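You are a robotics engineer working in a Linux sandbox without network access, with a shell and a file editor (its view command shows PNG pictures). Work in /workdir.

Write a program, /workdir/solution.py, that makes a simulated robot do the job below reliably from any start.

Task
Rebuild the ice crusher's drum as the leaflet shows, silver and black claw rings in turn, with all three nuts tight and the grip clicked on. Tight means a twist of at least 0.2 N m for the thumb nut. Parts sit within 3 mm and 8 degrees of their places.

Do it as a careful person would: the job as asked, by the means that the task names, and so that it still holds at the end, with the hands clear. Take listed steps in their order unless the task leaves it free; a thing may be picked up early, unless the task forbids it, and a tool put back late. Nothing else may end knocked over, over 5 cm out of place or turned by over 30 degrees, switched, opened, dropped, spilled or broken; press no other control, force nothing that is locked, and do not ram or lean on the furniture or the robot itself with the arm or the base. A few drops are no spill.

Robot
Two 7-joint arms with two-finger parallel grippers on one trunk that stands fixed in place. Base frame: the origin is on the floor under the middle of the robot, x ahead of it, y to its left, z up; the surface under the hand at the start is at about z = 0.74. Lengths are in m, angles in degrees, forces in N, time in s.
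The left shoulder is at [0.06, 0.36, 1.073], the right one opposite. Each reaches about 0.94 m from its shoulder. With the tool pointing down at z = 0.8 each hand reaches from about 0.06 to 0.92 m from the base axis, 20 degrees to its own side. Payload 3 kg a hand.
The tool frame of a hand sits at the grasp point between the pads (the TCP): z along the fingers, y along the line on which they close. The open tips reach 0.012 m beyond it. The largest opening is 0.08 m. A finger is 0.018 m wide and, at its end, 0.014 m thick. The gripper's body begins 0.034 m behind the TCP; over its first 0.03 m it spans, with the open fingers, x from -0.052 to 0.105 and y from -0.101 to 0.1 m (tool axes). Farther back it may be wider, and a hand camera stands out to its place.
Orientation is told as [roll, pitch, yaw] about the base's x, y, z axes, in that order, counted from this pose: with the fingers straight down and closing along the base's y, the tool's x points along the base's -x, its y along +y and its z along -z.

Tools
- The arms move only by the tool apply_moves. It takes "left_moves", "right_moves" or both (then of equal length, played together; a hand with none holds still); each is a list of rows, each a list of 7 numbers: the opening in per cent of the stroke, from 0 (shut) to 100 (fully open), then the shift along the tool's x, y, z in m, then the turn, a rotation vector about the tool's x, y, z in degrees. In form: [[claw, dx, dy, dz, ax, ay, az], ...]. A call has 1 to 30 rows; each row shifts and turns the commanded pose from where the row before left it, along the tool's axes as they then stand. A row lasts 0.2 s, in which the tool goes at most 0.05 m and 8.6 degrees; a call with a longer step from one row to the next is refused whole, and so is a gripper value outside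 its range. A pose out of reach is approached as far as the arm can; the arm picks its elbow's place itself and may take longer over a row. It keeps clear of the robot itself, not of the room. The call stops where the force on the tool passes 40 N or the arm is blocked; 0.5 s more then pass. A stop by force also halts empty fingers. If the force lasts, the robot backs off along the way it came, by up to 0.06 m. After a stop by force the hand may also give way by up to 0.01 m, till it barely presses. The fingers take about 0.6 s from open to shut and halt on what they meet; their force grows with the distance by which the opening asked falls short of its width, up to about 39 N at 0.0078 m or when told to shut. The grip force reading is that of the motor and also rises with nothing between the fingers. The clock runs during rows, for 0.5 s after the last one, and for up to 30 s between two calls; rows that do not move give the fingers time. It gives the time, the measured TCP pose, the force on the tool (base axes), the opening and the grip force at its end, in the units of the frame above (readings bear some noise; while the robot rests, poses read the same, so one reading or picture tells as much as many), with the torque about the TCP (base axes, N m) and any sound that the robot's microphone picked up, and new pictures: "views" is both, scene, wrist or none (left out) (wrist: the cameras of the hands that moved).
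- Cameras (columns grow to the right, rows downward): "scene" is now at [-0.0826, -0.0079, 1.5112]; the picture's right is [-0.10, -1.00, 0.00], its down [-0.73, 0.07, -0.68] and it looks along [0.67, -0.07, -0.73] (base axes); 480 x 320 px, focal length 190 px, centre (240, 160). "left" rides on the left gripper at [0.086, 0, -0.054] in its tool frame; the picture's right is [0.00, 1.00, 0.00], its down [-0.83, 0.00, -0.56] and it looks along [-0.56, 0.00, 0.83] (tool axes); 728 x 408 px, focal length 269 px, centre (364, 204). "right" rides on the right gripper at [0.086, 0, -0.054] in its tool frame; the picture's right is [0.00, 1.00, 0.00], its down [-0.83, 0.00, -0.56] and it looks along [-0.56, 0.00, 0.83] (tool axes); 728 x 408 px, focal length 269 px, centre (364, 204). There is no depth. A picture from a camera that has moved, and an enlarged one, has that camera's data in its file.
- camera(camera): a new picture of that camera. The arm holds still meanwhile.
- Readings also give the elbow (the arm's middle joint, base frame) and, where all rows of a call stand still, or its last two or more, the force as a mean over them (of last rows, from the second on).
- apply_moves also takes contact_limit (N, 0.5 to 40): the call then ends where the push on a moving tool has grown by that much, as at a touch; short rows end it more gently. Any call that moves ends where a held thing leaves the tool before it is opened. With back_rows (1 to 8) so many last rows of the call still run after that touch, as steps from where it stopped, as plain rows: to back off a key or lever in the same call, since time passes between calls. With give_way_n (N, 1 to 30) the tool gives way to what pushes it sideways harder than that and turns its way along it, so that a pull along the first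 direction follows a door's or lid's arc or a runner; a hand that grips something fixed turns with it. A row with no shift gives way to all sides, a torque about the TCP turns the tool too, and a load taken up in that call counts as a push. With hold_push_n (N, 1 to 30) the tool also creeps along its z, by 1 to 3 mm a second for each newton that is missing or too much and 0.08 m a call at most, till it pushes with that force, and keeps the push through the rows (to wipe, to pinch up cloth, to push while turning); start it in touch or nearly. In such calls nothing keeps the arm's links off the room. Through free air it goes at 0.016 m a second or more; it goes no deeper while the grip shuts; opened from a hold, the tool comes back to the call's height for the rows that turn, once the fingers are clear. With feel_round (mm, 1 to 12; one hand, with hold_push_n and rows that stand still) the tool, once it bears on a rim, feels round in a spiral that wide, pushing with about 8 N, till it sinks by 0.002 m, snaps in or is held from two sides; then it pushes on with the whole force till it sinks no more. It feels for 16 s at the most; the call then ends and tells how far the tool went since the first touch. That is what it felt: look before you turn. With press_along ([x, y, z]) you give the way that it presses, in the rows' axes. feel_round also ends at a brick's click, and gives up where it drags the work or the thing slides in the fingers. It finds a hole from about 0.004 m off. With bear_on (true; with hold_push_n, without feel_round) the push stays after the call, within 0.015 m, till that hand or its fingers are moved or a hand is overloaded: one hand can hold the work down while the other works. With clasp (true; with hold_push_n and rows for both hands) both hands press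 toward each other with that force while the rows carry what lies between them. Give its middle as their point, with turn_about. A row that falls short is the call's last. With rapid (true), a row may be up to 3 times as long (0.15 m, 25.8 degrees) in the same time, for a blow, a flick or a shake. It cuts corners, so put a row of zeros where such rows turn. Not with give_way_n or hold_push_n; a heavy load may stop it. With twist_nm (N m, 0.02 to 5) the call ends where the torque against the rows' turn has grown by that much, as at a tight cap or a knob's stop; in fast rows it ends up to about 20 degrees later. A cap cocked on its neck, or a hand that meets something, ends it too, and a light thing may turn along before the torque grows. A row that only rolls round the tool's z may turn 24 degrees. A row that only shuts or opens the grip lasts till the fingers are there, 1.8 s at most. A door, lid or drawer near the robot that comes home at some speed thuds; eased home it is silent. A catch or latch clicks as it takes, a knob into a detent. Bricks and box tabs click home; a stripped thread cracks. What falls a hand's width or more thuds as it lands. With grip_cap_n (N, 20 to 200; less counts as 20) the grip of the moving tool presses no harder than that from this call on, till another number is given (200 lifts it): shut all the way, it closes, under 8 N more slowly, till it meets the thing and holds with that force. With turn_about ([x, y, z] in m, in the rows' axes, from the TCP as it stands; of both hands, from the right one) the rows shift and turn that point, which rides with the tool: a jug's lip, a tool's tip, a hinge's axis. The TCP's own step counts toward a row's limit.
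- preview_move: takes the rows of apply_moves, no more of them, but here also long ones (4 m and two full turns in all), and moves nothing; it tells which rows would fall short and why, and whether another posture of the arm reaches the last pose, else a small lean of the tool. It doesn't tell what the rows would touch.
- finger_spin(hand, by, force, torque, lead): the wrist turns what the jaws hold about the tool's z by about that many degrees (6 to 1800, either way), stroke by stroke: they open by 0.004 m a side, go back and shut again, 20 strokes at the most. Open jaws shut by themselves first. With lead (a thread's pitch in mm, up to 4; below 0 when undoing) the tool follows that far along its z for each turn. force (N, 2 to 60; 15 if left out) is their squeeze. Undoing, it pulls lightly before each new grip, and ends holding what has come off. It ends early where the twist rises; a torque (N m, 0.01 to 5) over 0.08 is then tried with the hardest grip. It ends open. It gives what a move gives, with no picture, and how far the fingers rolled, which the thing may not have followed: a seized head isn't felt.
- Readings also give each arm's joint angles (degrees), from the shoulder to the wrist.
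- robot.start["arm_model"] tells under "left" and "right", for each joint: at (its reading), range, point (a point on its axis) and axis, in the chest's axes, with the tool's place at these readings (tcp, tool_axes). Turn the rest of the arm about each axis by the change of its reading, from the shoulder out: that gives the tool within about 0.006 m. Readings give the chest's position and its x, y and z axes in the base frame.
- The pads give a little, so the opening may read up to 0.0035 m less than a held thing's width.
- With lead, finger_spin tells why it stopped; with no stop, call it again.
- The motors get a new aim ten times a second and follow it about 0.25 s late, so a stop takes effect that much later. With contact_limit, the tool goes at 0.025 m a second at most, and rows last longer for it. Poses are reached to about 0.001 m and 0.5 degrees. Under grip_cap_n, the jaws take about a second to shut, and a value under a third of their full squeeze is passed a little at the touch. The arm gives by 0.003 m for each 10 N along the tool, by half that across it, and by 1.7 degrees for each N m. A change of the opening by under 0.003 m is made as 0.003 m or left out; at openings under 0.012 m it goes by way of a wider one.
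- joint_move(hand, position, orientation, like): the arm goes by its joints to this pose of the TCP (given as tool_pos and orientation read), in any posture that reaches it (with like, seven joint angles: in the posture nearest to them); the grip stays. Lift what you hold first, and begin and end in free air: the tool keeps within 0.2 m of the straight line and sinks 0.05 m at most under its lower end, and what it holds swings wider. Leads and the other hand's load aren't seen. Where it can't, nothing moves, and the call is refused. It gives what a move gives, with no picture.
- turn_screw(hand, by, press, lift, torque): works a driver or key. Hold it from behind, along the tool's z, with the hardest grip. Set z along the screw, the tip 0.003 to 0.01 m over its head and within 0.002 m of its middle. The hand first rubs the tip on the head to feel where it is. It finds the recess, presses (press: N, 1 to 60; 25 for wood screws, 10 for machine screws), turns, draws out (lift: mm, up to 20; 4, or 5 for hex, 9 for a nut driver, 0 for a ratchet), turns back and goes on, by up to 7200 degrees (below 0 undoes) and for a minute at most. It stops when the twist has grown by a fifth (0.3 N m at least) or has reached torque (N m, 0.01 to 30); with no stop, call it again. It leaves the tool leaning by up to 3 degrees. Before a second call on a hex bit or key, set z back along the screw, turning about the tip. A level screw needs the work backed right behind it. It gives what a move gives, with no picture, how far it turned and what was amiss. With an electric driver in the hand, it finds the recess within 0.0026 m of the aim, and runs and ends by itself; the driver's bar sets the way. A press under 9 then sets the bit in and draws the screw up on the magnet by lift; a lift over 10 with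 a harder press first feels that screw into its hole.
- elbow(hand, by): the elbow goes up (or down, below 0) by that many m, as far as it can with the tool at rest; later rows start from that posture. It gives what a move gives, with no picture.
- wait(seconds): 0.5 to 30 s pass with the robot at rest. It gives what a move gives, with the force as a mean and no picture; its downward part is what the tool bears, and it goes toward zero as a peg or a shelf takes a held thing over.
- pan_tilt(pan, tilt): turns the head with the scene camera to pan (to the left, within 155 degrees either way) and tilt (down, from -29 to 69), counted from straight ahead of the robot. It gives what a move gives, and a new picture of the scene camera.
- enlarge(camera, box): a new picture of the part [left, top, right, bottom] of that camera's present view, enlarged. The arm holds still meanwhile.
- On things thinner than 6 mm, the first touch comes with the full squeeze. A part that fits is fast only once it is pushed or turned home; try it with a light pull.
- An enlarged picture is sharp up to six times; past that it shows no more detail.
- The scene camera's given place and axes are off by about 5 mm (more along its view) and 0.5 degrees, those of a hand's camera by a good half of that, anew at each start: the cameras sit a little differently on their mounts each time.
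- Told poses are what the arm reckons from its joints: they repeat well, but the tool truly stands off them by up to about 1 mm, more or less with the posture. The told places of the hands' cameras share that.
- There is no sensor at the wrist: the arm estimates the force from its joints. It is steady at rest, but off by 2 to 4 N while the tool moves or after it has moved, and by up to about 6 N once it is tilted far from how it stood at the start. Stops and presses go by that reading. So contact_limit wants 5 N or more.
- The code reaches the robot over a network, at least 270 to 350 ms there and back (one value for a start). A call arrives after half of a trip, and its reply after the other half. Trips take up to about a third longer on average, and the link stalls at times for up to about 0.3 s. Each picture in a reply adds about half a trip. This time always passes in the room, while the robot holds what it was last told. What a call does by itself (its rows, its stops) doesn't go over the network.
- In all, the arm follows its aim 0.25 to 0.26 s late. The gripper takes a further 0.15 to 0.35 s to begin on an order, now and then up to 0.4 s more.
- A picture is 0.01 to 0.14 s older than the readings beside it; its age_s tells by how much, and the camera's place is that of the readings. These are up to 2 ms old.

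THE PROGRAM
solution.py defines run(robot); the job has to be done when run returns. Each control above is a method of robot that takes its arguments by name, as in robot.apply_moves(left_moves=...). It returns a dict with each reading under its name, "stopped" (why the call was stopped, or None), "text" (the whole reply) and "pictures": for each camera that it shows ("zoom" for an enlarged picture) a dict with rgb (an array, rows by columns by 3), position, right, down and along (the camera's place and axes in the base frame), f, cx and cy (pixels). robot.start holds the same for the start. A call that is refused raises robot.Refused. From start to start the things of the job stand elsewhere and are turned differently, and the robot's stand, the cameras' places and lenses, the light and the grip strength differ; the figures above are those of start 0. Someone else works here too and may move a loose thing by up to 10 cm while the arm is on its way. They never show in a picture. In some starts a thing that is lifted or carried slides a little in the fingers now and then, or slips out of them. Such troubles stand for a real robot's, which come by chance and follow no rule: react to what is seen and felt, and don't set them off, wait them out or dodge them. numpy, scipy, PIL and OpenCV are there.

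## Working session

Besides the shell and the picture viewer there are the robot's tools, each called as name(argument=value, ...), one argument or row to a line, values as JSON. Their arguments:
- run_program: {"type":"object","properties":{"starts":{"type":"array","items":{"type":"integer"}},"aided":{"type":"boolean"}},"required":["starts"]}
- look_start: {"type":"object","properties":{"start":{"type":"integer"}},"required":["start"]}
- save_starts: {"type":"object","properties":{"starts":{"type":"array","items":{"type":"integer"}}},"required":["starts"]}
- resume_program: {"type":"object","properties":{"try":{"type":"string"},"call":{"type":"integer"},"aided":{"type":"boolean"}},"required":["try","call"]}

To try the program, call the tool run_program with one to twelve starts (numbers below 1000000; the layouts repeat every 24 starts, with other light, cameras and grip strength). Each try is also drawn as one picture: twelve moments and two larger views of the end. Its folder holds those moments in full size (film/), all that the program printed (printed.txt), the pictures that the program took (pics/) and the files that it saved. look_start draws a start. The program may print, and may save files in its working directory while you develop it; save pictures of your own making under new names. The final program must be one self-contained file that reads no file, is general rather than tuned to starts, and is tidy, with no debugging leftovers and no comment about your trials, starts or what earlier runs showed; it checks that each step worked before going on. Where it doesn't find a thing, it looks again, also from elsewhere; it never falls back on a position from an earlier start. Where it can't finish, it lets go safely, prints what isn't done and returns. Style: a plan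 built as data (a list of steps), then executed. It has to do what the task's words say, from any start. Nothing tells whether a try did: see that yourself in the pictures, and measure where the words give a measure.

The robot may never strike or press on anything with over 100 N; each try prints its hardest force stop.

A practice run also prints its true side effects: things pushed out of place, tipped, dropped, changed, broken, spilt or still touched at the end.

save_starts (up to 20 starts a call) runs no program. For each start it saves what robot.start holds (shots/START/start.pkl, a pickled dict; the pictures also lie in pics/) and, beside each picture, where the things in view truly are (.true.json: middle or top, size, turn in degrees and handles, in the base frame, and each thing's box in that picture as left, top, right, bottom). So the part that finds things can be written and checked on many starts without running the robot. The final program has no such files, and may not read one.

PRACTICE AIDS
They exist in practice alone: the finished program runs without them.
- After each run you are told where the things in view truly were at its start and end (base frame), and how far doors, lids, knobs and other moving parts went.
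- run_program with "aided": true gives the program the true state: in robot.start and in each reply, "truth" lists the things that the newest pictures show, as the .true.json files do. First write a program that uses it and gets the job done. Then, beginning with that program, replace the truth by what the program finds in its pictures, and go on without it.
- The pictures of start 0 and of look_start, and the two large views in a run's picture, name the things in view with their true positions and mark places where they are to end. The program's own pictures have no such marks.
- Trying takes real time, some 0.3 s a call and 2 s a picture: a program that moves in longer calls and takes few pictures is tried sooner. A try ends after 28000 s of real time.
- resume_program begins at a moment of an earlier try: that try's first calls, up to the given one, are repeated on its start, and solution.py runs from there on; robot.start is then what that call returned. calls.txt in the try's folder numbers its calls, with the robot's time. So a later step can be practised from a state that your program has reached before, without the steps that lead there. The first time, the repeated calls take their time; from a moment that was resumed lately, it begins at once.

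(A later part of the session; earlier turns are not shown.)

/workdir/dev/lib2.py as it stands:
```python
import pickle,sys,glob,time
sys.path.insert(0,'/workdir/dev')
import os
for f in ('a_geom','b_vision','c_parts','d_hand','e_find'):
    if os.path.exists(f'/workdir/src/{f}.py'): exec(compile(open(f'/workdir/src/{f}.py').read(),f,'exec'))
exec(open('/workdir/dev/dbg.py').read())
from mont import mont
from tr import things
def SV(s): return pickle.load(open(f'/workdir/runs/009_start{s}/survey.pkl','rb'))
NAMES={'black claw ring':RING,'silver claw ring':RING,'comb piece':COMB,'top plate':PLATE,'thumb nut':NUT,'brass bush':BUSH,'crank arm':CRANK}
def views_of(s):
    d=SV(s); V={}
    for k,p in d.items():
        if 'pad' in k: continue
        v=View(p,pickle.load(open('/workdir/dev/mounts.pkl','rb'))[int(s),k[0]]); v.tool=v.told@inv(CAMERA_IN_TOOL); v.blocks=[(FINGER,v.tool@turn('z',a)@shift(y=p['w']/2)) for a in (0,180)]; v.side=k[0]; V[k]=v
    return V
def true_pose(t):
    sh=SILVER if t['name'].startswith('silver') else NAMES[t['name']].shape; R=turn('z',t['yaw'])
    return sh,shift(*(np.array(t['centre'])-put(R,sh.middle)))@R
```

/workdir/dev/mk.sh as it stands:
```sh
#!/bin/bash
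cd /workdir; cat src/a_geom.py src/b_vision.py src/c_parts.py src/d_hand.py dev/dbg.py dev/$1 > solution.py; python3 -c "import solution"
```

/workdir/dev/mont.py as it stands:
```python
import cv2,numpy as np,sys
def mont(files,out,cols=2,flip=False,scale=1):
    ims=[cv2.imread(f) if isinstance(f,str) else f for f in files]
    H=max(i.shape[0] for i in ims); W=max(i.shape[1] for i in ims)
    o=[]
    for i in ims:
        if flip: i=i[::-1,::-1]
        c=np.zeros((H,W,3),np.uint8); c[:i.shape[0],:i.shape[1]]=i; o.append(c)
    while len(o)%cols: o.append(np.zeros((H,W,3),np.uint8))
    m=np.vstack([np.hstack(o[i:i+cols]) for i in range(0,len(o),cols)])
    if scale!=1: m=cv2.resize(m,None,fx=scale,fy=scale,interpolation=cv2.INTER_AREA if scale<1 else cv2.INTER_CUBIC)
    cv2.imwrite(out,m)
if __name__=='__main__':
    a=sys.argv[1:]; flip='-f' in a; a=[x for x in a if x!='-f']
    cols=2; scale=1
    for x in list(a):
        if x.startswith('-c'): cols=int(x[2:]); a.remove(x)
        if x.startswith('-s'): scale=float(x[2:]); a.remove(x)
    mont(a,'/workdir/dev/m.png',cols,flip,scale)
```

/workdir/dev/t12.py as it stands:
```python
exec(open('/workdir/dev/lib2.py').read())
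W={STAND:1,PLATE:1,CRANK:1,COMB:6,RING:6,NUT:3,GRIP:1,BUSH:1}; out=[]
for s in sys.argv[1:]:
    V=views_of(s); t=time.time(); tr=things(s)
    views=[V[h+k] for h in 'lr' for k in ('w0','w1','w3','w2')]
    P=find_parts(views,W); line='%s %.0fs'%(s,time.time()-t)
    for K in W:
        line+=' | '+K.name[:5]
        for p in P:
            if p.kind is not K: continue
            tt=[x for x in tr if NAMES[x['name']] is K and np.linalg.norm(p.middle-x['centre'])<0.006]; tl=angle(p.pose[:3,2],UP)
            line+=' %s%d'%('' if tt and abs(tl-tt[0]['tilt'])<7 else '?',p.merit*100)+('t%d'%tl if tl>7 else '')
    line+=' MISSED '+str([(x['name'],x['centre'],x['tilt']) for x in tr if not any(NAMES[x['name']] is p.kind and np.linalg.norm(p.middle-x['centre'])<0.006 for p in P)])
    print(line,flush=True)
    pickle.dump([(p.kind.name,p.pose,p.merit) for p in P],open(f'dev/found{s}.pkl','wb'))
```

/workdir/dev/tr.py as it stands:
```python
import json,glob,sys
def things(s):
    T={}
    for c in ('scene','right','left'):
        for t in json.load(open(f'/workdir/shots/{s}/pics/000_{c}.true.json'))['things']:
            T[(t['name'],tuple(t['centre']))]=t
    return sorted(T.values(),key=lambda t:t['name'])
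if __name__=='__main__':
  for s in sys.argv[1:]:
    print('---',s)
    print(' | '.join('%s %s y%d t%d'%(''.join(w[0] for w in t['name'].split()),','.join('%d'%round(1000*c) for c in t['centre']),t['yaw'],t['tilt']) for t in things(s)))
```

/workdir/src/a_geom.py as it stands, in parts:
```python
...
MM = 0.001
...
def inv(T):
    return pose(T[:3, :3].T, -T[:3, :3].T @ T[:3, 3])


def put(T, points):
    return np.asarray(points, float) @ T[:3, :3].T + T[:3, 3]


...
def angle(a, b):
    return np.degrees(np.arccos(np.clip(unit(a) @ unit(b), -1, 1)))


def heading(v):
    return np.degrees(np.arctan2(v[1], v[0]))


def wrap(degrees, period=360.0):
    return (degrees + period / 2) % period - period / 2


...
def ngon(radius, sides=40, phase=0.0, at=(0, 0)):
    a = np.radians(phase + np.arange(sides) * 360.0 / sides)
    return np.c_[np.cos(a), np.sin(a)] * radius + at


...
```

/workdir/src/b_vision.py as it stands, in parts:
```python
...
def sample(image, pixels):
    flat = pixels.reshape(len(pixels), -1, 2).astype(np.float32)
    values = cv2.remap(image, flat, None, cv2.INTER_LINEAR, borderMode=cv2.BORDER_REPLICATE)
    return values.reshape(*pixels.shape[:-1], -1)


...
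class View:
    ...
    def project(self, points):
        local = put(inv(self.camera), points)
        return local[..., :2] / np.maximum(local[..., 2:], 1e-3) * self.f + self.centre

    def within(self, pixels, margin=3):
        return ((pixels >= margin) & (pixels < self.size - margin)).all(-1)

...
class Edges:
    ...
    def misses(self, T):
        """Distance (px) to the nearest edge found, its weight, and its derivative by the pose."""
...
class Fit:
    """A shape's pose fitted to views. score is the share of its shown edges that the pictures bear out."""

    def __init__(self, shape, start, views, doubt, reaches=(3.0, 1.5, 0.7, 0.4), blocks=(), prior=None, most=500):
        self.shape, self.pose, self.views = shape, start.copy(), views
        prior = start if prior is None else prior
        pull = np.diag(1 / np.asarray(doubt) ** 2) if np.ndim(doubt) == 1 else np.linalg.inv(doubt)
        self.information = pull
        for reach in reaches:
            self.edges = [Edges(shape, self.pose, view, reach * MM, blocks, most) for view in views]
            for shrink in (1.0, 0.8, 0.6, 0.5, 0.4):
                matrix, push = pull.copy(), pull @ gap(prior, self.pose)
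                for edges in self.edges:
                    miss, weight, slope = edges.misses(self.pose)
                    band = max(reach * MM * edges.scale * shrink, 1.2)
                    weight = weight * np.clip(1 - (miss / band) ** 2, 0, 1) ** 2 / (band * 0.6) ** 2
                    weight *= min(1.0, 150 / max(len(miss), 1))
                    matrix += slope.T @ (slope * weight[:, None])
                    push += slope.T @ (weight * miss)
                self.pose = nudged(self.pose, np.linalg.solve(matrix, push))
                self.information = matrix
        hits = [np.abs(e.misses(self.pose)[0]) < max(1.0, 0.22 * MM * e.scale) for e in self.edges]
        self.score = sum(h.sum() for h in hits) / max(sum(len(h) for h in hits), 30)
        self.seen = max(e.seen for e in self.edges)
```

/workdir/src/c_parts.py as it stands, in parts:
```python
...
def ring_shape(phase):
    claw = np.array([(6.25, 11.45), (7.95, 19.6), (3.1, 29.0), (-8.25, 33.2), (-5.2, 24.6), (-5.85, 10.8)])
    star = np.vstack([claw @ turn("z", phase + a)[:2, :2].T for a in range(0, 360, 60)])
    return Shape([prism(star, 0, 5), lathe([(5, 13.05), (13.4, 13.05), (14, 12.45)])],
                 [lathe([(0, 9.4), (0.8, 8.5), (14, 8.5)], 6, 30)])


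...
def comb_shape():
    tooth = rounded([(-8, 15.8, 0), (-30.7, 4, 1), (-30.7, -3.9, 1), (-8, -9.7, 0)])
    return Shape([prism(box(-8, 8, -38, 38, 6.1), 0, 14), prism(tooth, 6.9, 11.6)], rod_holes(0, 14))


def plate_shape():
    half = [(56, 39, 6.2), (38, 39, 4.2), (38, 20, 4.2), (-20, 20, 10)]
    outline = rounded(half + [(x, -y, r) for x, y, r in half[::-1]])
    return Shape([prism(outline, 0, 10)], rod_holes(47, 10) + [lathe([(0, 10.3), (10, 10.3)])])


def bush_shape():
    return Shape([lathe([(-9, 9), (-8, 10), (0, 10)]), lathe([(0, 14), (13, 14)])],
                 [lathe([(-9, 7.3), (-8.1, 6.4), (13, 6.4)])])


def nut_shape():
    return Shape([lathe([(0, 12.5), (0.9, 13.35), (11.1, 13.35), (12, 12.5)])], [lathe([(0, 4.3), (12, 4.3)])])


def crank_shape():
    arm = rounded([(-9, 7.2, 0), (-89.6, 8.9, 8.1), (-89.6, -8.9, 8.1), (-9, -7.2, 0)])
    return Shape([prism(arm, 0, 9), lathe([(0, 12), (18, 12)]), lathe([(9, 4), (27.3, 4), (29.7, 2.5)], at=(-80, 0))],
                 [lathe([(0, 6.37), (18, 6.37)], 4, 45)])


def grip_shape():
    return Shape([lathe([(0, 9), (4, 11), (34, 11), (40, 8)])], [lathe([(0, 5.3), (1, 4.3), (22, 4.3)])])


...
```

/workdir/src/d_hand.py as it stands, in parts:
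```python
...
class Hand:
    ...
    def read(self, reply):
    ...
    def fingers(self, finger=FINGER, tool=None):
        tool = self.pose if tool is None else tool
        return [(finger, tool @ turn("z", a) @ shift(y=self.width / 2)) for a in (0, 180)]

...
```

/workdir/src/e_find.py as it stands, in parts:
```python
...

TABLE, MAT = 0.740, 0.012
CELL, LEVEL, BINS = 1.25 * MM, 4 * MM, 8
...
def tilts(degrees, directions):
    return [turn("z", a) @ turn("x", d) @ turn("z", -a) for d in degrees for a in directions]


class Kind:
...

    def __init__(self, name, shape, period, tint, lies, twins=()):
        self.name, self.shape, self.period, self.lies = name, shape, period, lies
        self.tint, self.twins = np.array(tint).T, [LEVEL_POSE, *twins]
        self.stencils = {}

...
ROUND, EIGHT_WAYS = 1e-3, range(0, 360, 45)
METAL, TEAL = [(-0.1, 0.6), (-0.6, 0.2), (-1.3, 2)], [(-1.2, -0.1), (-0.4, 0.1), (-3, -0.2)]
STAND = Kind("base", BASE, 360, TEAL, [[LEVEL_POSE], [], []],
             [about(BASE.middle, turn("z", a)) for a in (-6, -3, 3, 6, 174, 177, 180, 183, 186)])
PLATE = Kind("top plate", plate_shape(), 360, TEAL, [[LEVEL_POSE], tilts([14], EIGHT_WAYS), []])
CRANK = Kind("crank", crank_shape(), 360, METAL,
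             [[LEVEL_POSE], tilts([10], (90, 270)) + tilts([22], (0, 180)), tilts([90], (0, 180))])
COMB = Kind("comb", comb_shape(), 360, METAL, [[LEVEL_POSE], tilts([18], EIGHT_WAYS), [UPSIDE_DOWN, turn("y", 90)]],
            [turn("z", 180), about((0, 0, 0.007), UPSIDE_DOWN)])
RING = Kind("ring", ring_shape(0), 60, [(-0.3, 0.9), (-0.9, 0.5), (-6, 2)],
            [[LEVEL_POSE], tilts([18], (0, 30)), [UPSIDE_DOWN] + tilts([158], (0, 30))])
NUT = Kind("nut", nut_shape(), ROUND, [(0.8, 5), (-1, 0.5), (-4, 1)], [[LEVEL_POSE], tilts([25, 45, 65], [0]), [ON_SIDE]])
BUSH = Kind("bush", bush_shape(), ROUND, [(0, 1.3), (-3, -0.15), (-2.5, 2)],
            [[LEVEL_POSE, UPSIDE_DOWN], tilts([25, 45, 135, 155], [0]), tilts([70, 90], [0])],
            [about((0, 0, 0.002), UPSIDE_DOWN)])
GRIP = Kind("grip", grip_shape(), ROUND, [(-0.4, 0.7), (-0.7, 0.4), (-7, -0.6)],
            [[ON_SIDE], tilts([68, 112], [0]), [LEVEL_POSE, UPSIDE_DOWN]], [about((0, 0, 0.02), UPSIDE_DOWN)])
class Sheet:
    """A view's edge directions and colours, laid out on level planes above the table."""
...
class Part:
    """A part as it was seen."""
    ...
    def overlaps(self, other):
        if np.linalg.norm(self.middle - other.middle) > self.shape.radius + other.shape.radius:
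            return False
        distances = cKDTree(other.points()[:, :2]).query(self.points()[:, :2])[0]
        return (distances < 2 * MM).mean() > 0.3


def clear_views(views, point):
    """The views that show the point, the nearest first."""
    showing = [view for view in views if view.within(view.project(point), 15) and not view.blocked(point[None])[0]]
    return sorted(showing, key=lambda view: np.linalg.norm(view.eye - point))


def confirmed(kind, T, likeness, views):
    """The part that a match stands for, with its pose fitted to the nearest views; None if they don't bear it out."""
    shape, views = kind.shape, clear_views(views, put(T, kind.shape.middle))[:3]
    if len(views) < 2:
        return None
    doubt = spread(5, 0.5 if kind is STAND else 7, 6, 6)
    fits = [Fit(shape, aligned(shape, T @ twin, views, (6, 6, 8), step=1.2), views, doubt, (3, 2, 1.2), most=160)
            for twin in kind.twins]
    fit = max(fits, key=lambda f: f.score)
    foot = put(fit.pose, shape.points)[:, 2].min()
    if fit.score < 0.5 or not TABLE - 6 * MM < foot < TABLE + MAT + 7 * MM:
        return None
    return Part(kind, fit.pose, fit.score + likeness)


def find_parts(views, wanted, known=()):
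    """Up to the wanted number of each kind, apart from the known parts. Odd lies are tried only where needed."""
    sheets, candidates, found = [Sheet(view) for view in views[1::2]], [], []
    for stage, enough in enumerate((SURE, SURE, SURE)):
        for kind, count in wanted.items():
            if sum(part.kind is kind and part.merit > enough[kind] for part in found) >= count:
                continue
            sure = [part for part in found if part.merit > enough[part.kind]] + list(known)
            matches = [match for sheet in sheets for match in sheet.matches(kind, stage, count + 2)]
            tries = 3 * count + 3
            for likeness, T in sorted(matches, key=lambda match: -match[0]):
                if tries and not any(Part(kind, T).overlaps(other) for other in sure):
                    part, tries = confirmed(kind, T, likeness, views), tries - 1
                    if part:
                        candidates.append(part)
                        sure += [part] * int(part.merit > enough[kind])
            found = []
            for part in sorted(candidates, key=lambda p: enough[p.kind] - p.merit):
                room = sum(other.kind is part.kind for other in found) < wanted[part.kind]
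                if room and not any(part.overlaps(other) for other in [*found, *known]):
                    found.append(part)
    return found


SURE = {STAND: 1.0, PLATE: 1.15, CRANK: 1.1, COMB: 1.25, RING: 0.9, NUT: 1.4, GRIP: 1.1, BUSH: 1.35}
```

View /workdir/dev/m.png

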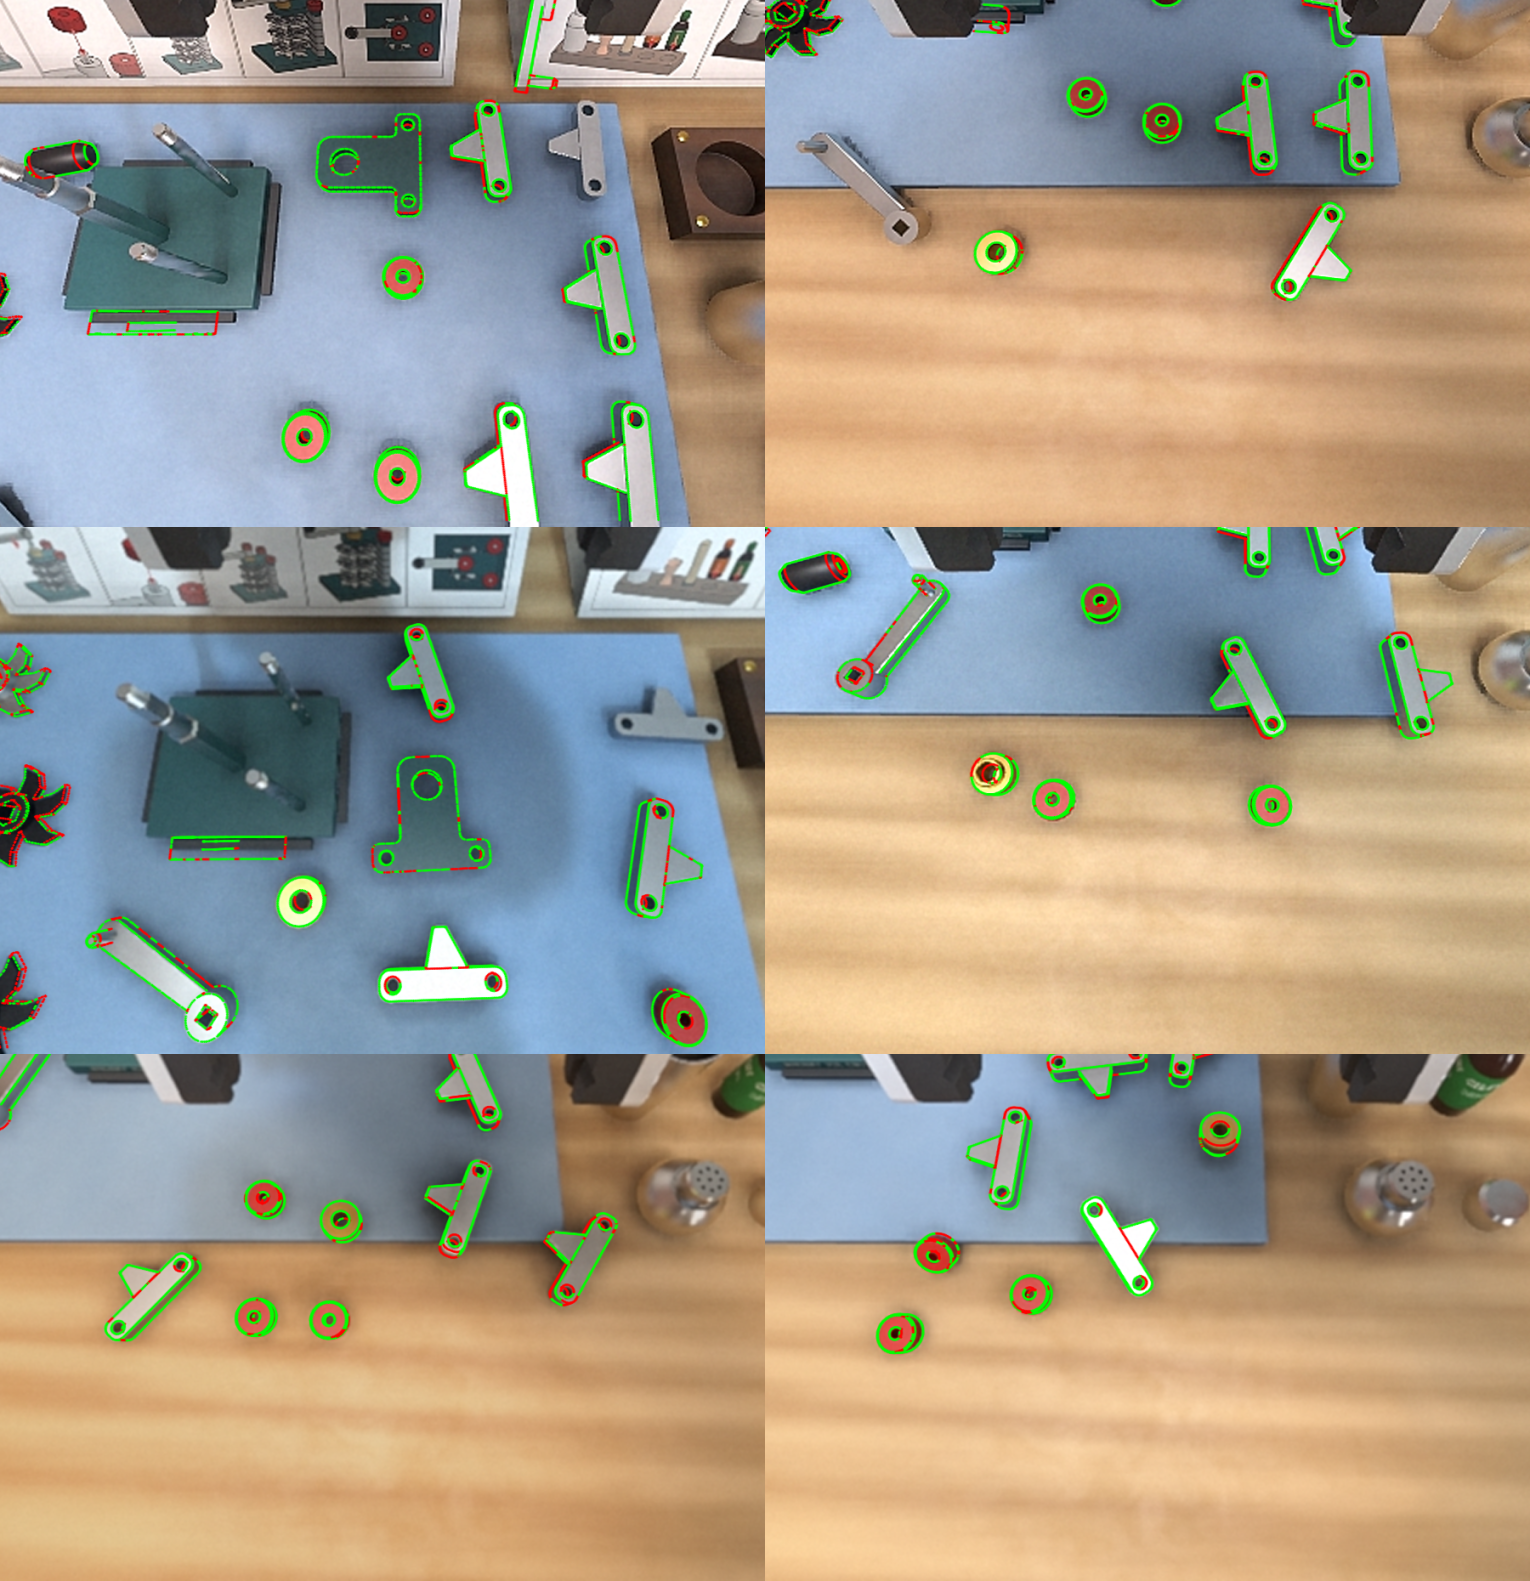

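```bash
cd /workdir && python3 - <<'E'
s=open('src/b_vision.py').read()
s=s.replace('''        hits = [np.abs(e.misses(self.pose)[0]) < max(1.0, 0.22 * MM * e.scale) for e in self.edges]
        self.score = sum(h.sum() for h in hits) / max(sum(len(h) for h in hits), 30)
''','''        hits = np.concatenate([np.abs(e.misses(self.pose)[0]) < max(1.0, 0.22 * MM * e.scale) for e in self.edges])
        across = (np.vstack([e.normals for e in self.edges]) @ ngon(1, 16)[:8].T) ** 4
        shares = across[hits].sum(0) / np.maximum(across.sum(0), 6)
        self.score = (shares.mean() + shares.min()) / 2
''')
s=s.replace('''score is the share of its shown edges that the pictures bear out."""''','''

    score is the share of its shown edges that the pictures bear out, with the weakest direction counting half.
    """''').replace("fitted to views. \n","fitted to views.\n")
open('src/b_vision.py','w').write(s)
s=open('src/e_find.py').read()
a=s.index("def find_parts")
s=s[:a]+'''def find_parts(views, wanted, known=()):
    """Up to the wanted number of each kind, apart from the known parts. Odd lies are tried only where needed."""
    sheets, candidates, found = [Sheet(view) for view in views[1::2]], [], []
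    for stage, penalty in enumerate((0.0, 0.05, 0.25)):
        for kind, count in wanted.items():
            sure = [part for part in found if part.merit > 0]
            if sum(part.kind is kind for part in sure) >= count:
                continue
            matches = [match for sheet in sheets for match in sheet.matches(kind, stage, count + 2)]
            tries = 3 * count + 3
            for likeness, T in sorted(matches, key=lambda match: -match[0]):
                if tries and not any(Part(kind, T).overlaps(other) for other in [*sure, *known]):
                    part, tries = confirmed(kind, T, likeness - kind.sure - penalty, views), tries - 1
                    candidates += [part] if part else []
                    sure += [part] if part and part.merit > 0 else []
            found = []
            for part in sorted(candidates, key=lambda p: -p.merit):
                room = sum(other.kind is part.kind for other in found) < wanted[part.kind]
                if room and not any(part.overlaps(other) for other in [*found, *known]):
                    found.append(part)
    return found


def find_mat(views):
    """Points that cover the top of the mat."""
    spots = np.stack(np.meshgrid(np.arange(0.2, 1.1, 2 * MM), np.arange(-0.7, 0.7, 2 * MM), [TABLE + MAT]), -1)[:, :, 0]
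    blue, seen = np.zeros(spots.shape[:2]), np.zeros(spots.shape[:2])
    for view in views:
        pixels = view.project(spots)
        near = view.within(pixels) & (np.linalg.norm(spots - view.eye, axis=2) < 0.46)
        blue += near & (np.abs(sample(view.colours, pixels)) < (0.13, 0.13, 0.9)).all(2)
        seen += near
    mask = cv2.morphologyEx((blue > 0.5 * seen).astype(np.uint8), cv2.MORPH_OPEN, np.ones((7, 7), np.uint8))
    outlines = cv2.findContours(mask, cv2.RETR_EXTERNAL, cv2.CHAIN_APPROX_SIMPLE)[0]
    if outlines:
        mask[:] = 0
        cv2.fillPoly(mask, [np.rint(cv2.boxPoints(cv2.minAreaRect(max(outlines, key=cv2.contourArea)))).astype(np.int32)], 1)
    return spots[mask > 0]


def stereo(first, second, parts):
    """Points of whatever stands up from the table in two neighbouring views, less the parts and the fingers."""
    if put(inv(first.camera), second.eye)[0] < 0:
        first, second = second, first
    lens = np.array([[first.f, 0, first.centre[0]], [0, first.f, first.centre[1]], [0, 0, 1]])
    between, size = inv(second.camera) @ first.camera, tuple(int(n) for n in first.size)
    *frames, depths = cv2.stereoRectify(lens, None, lens, None, size, between[:3, :3].copy(), between[:3, 3:].copy())[:5]
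    maps = [cv2.initUndistortRectifyMap(lens, None, frames[k], frames[k + 2], size, cv2.CV_32FC1) for k in (0, 1)]
    pair = [cv2.copyMakeBorder(cv2.remap(cv2.GaussianBlur(view.rgb, (0, 0), 0.7), *grid, cv2.INTER_LINEAR),
                               0, 0, 144, 0, cv2.BORDER_CONSTANT) for view, grid in zip((first, second), maps)]
    matcher = cv2.StereoSGBM_create(16, 128, 5, P1=600, P2=3600, disp12MaxDiff=1, uniquenessRatio=15,
                                    speckleWindowSize=50, speckleRange=1, mode=cv2.STEREO_SGBM_MODE_HH)
    disparity = matcher.compute(*pair)[:, 144:].astype(np.float32) / 16
    points = put(first.camera, cv2.reprojectImageTo3D(disparity, depths)[disparity >= 16] @ frames[0])
    points = points[(points[:, 2] > TABLE + MAT + 5 * MM) & (np.linalg.norm(points - first.eye, axis=1) < 0.48)]
    for view in (first, second):
        known = np.zeros(first.size[::-1], np.uint8)
        for shape, T in view.blocks + [(part.shape, part.pose) for part in parts]:
            for spot in put(T, np.vstack([shape.bulk[::7], shape.points[::9]])):
                radius = 3 + int(4 * MM * view.f / np.linalg.norm(spot - view.eye))
                cv2.circle(known, tuple(int(v) for v in np.clip(view.project(spot), -999, 9999)), radius, 1, -1)
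        points = points[view.within(view.project(points))]
        column, row = view.project(points).astype(int).T
        points = points[known[row, column] == 0]
    return points


def find_clutter(pairs, parts, cell=5 * MM):
    """Points that fill everything else that stands on the table, down to the table."""
    cells, counts = np.unique(np.vstack([np.floor(stereo(*pair, parts) / cell) for pair in pairs]), axis=0, return_counts=True)
    tops = (cells[counts >= 4] + 0.5) * cell
    return tops[cKDTree(tops).query_ball_point(tops, 2.2 * cell, return_length=True) >= 4]
'''
s=s.replace("def __init__(self, name, shape, period, tint, lies, twins=()):\n        self.name, self.shape, self.period, self.lies = name, shape, period, lies",
"def __init__(self, name, shape, period, sure, tint, lies, twins=()):\n        self.name, self.shape, self.period, self.sure, self.lies = name, shape, period, sure, lies")
for a,b in (('BASE, 360,','BASE, 360, 1.0,'),('plate_shape(), 360,','plate_shape(), 360, 1.1,'),('crank_shape(), 360,','crank_shape(), 360, 1.05,'),('comb_shape(), 360,','comb_shape(), 360, 1.2,'),('ring_shape(0), 60,','ring_shape(0), 60, 0.85,'),('nut_shape(), ROUND,','nut_shape(), ROUND, 1.4,'),('bush_shape(), ROUND,','bush_shape(), ROUND, 1.35,'),('grip_shape(), ROUND,','grip_shape(), ROUND, 1.05,')):
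    assert a in s; s=s.replace(a,b)
s=s.replace("tilts([10], (90, 270)) + tilts([22], (0, 180))","tilts([9], (90, 270)) + tilts([18], EIGHT_WAYS)")
s=s.replace("if fit.score < 0.5 or","if fit.score < 0.45 or")
s=s.replace('''        distances = cKDTree(other.points()[:, :2]).query(self.points()[:, :2])[0]
        return (distances < 2 * MM).mean() > 0.3''','''        distances = cKDTree(other.points()[:, :2]).query(self.points()[:, :2])[0]
        return (distances < (NEST if other.kind is STAND else 2 * MM)).mean() > (0.7 if other.kind is STAND else 0.3)''')
s=s.replace("TABLE, MAT = 0.740, 0.012","TABLE, MAT, NEST = 0.740, 0.012, 0.011")
open('src/e_find.py','w').write(s)
E
(python3 dev/t12.py 0 1 2 3 4 5 > /tmp/a.txt & python3 dev/t12.py 6 7 8 9 10 11 > /tmp/b.txt; wait); cat /tmp/a.txt /tmp/b.txt
cat > dev/t14.py <<'E'
exec(open('/workdir/dev/lib2.py').read())
KN={k.name:k for k in (STAND,PLATE,CRANK,COMB,RING,NUT,GRIP,BUSH)}; out=[]
for s in sys.argv[1:]:
    V=views_of(s); P=[Part(KN[n],T) for n,T,m in pickle.load(open(f'dev/found{s}.pkl','rb'))]; t=time.time()
    mat=find_mat([v for k,v in V.items() if k[1]=='w']); C=find_clutter([(V[h+a],V[h+b]) for h in 'lr' for a,b in (('w0','w1'),('w2','w3'))],P)
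    print(s,mat.min(0)*1000,mat.max(0)*1000,len(C),'%.1f'%(time.time()-t))
    im=np.full((380,700,3),255,np.uint8); px=lambda p:(int((0.55-p[1])*600),int((1.0-p[0])*600))
    for p in mat: im[px(p)[::-1]]=(255,230,210)
    for p in C[np.argsort(C[:,2])]: cv2.circle(im,px(p),2,cv2.applyColorMap(np.uint8([[min(255,(p[2]-0.74)*1500)]]),cv2.COLORMAP_TURBO)[0,0].tolist(),-1)
    for q in P:
        for p in q.points(): im[px(p)[::-1]]=0
    out.append(im)
mont(out,'dev/m.png',2)
E
python3 dev/t14.py 0 1 2 3 5 8
```

```text
0 25s | base ?27 | top p 34 | crank 3 | comb 31 29 26 12 8 7 | ring 18 14 11 8 5 0t18 | nut 37 ?33 ?14 | grip ?-2t90 | bush ?-11 MISSED []
1 25s | base ?21 | top p 20 | crank 9 | comb 42 33 23 14 4 -7t20 | ring 41 37 29 29 26 22 | nut ?32 17 ?-22t89 | grip ?21t90 | bush 33 MISSED []
2 24s | base ?16 | top p 32 | crank 15t9 | comb 37 32t17 27 19 19 14 | ring 37 32 31 23 23 18 | nut 13 ?9t37 ?7 | grip ?12t89 | bush 29 MISSED []
3 25s | base ?14 | top p 24 | crank 20 | comb 30 26 20 16 11 ?-11 | ring 30 29 26 24t19 23 19 | nut ?30 16 ?9 | grip ?3t89 | bush 30 MISSED []
4 21s | base ?23 | top p 35 | crank 18t17 | comb 28 18 16 10 5 1 | ring 26 25 22 16 13 13 | nut ?49 34 ?31 | grip ?3t90 | bush 35 MISSED []
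5 15s | base ?13 | top p 28 | crank 6 | comb 30 27 26 20 17 9 | ring 23 20 17 16 16 10t17 | nut ?16 12 ?-13t28 | grip ?4t92 | bush 18 MISSED []
6 19s | base ?15 | top p 25 | crank 11 | comb 23 20 15 9 5 4 | ring 20 19 15 7 4 0 | nut ?43 5t49 ?-3t42 | grip ?-3t76 | bush 6 MISSED []
7 32s | base ?10 | top p 41 | crank 12 | comb ?44t14 31 6 5 1 -1 | ring 31 30 27 21 12 -2t18 | nut 27 ?23 ?17 | grip ?12t89 | bush 60 MISSED []
8 22s | base ?30 | top p 38 | crank 25 | comb ?41t8 16 ?13t8 7 2 1 | ring 42 38 31 30 27 23 | nut ?22 18 ?2 | grip ?4t90 | bush 25 MISSED []
9 26s | base ?23 | top p 28 | crank 0 | comb 26 ?18t7 13 9 5 -3 | ring 33 32 27 25 23 20 | nut ?53 ?37 13 | grip ?15t89 | bush 23 MISSED []
10 11s | base ?19 | top p 32 | crank 20 | comb ?44t8 38 32 30 24 19 | ring 31 25 24 23 21 20 | nut ?23 ?22 8 | grip ?14t90 | bush 50 MISSED []
11 12s | base ?17 | top p 33 | crank 17 | comb 40 30 25 23 19 18 | ring 26 21 20 20 17 8 | nut ?41t10 ?28 15 | grip ?18t85 | bush 25 MISSED []
0 [ 520. -374.  752.] [816. 302. 752.] 10657 3.2
1 [ 570. -320.  752.] [866. 354. 752.] 9925 3.1
2 [ 518. -276.  752.] [816. 402. 752.] 11604 3.0
3 [ 520. -322.  752.] [816. 352. 752.] 11775 3.2
5 [ 520. -270.  752.] [818. 404. 752.] 11299 4.7
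8 [ 516. -422.  752.] [818. 254. 752.] 11992 3.4
```

View /workdir/dev/m.png

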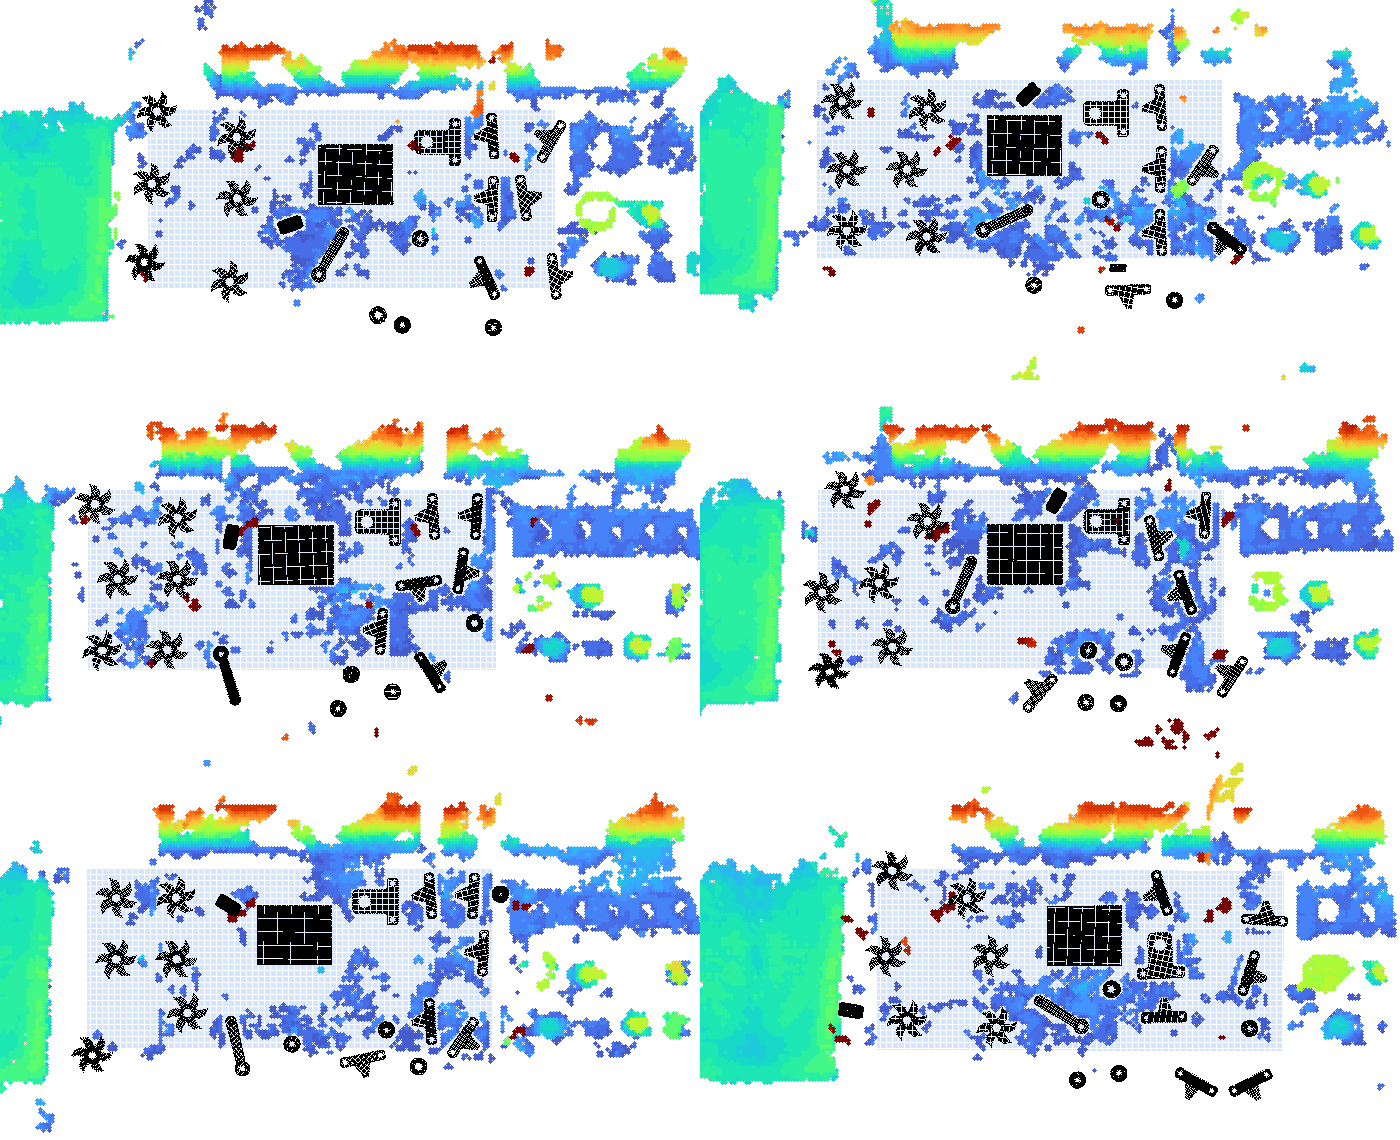

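```bash
cd /workdir
cat > dev/t15.py <<'E'
exec(open('/workdir/dev/lib2.py').read())
R={'b':[],'s':[]}
for s in range(12):
    V=views_of(s); tr=things(s)
    for n,T,m in pickle.load(open(f'dev/found{s}.pkl','rb')):
        if n!='ring': continue
        t=min(tr,key=lambda x:np.linalg.norm(T[:3,3]-x['centre']))
        pts=put(T,np.c_[ngon(0.021,6,27),np.full(6,0.005)])
        g=[(angle(v.eye-T[:3,3],T[:3,2]),np.median(sample(v.colours,v.project(pts))[:,2])) for v in clear_views([v for k,v in V.items() if k[1]=='w'],T[:3,3])]
        g=np.array(g); g=g[g[:,0]<55]
        dy=wrap(heading(T[:3,0])-t['yaw'],60)
        R[t['name'][0]].append((g[:,1].min(),g[:,1].mean(),g[:,1].max(),abs(dy),g[:,0].max()))
for k,a in R.items(): print(k,len(a)); print(np.percentile(a,[0,5,50,95,100],axis=0).T)
E
python3 dev/t15.py
```

```text
b 36
[[-2.82 -2.65 -2.23 -1.95 -1.92]
 [-2.   -1.95 -1.8  -1.53 -1.38]
 [-1.9  -1.81 -1.2  -0.51 -0.44]
 [ 0.06  0.21  0.6   0.91  1.03]
 [18.08 31.09 50.96 54.31 54.88]]
s 36
[[-1.38 -0.8  -0.57 -0.23 -0.12]
 [-1.2  -0.53 -0.26 -0.    0.06]
 [-0.97 -0.49 -0.04  0.54  0.69]
 [27.11 28.66 29.46 29.97 30.  ]
 [20.18 23.41 49.8  54.   54.14]]
```

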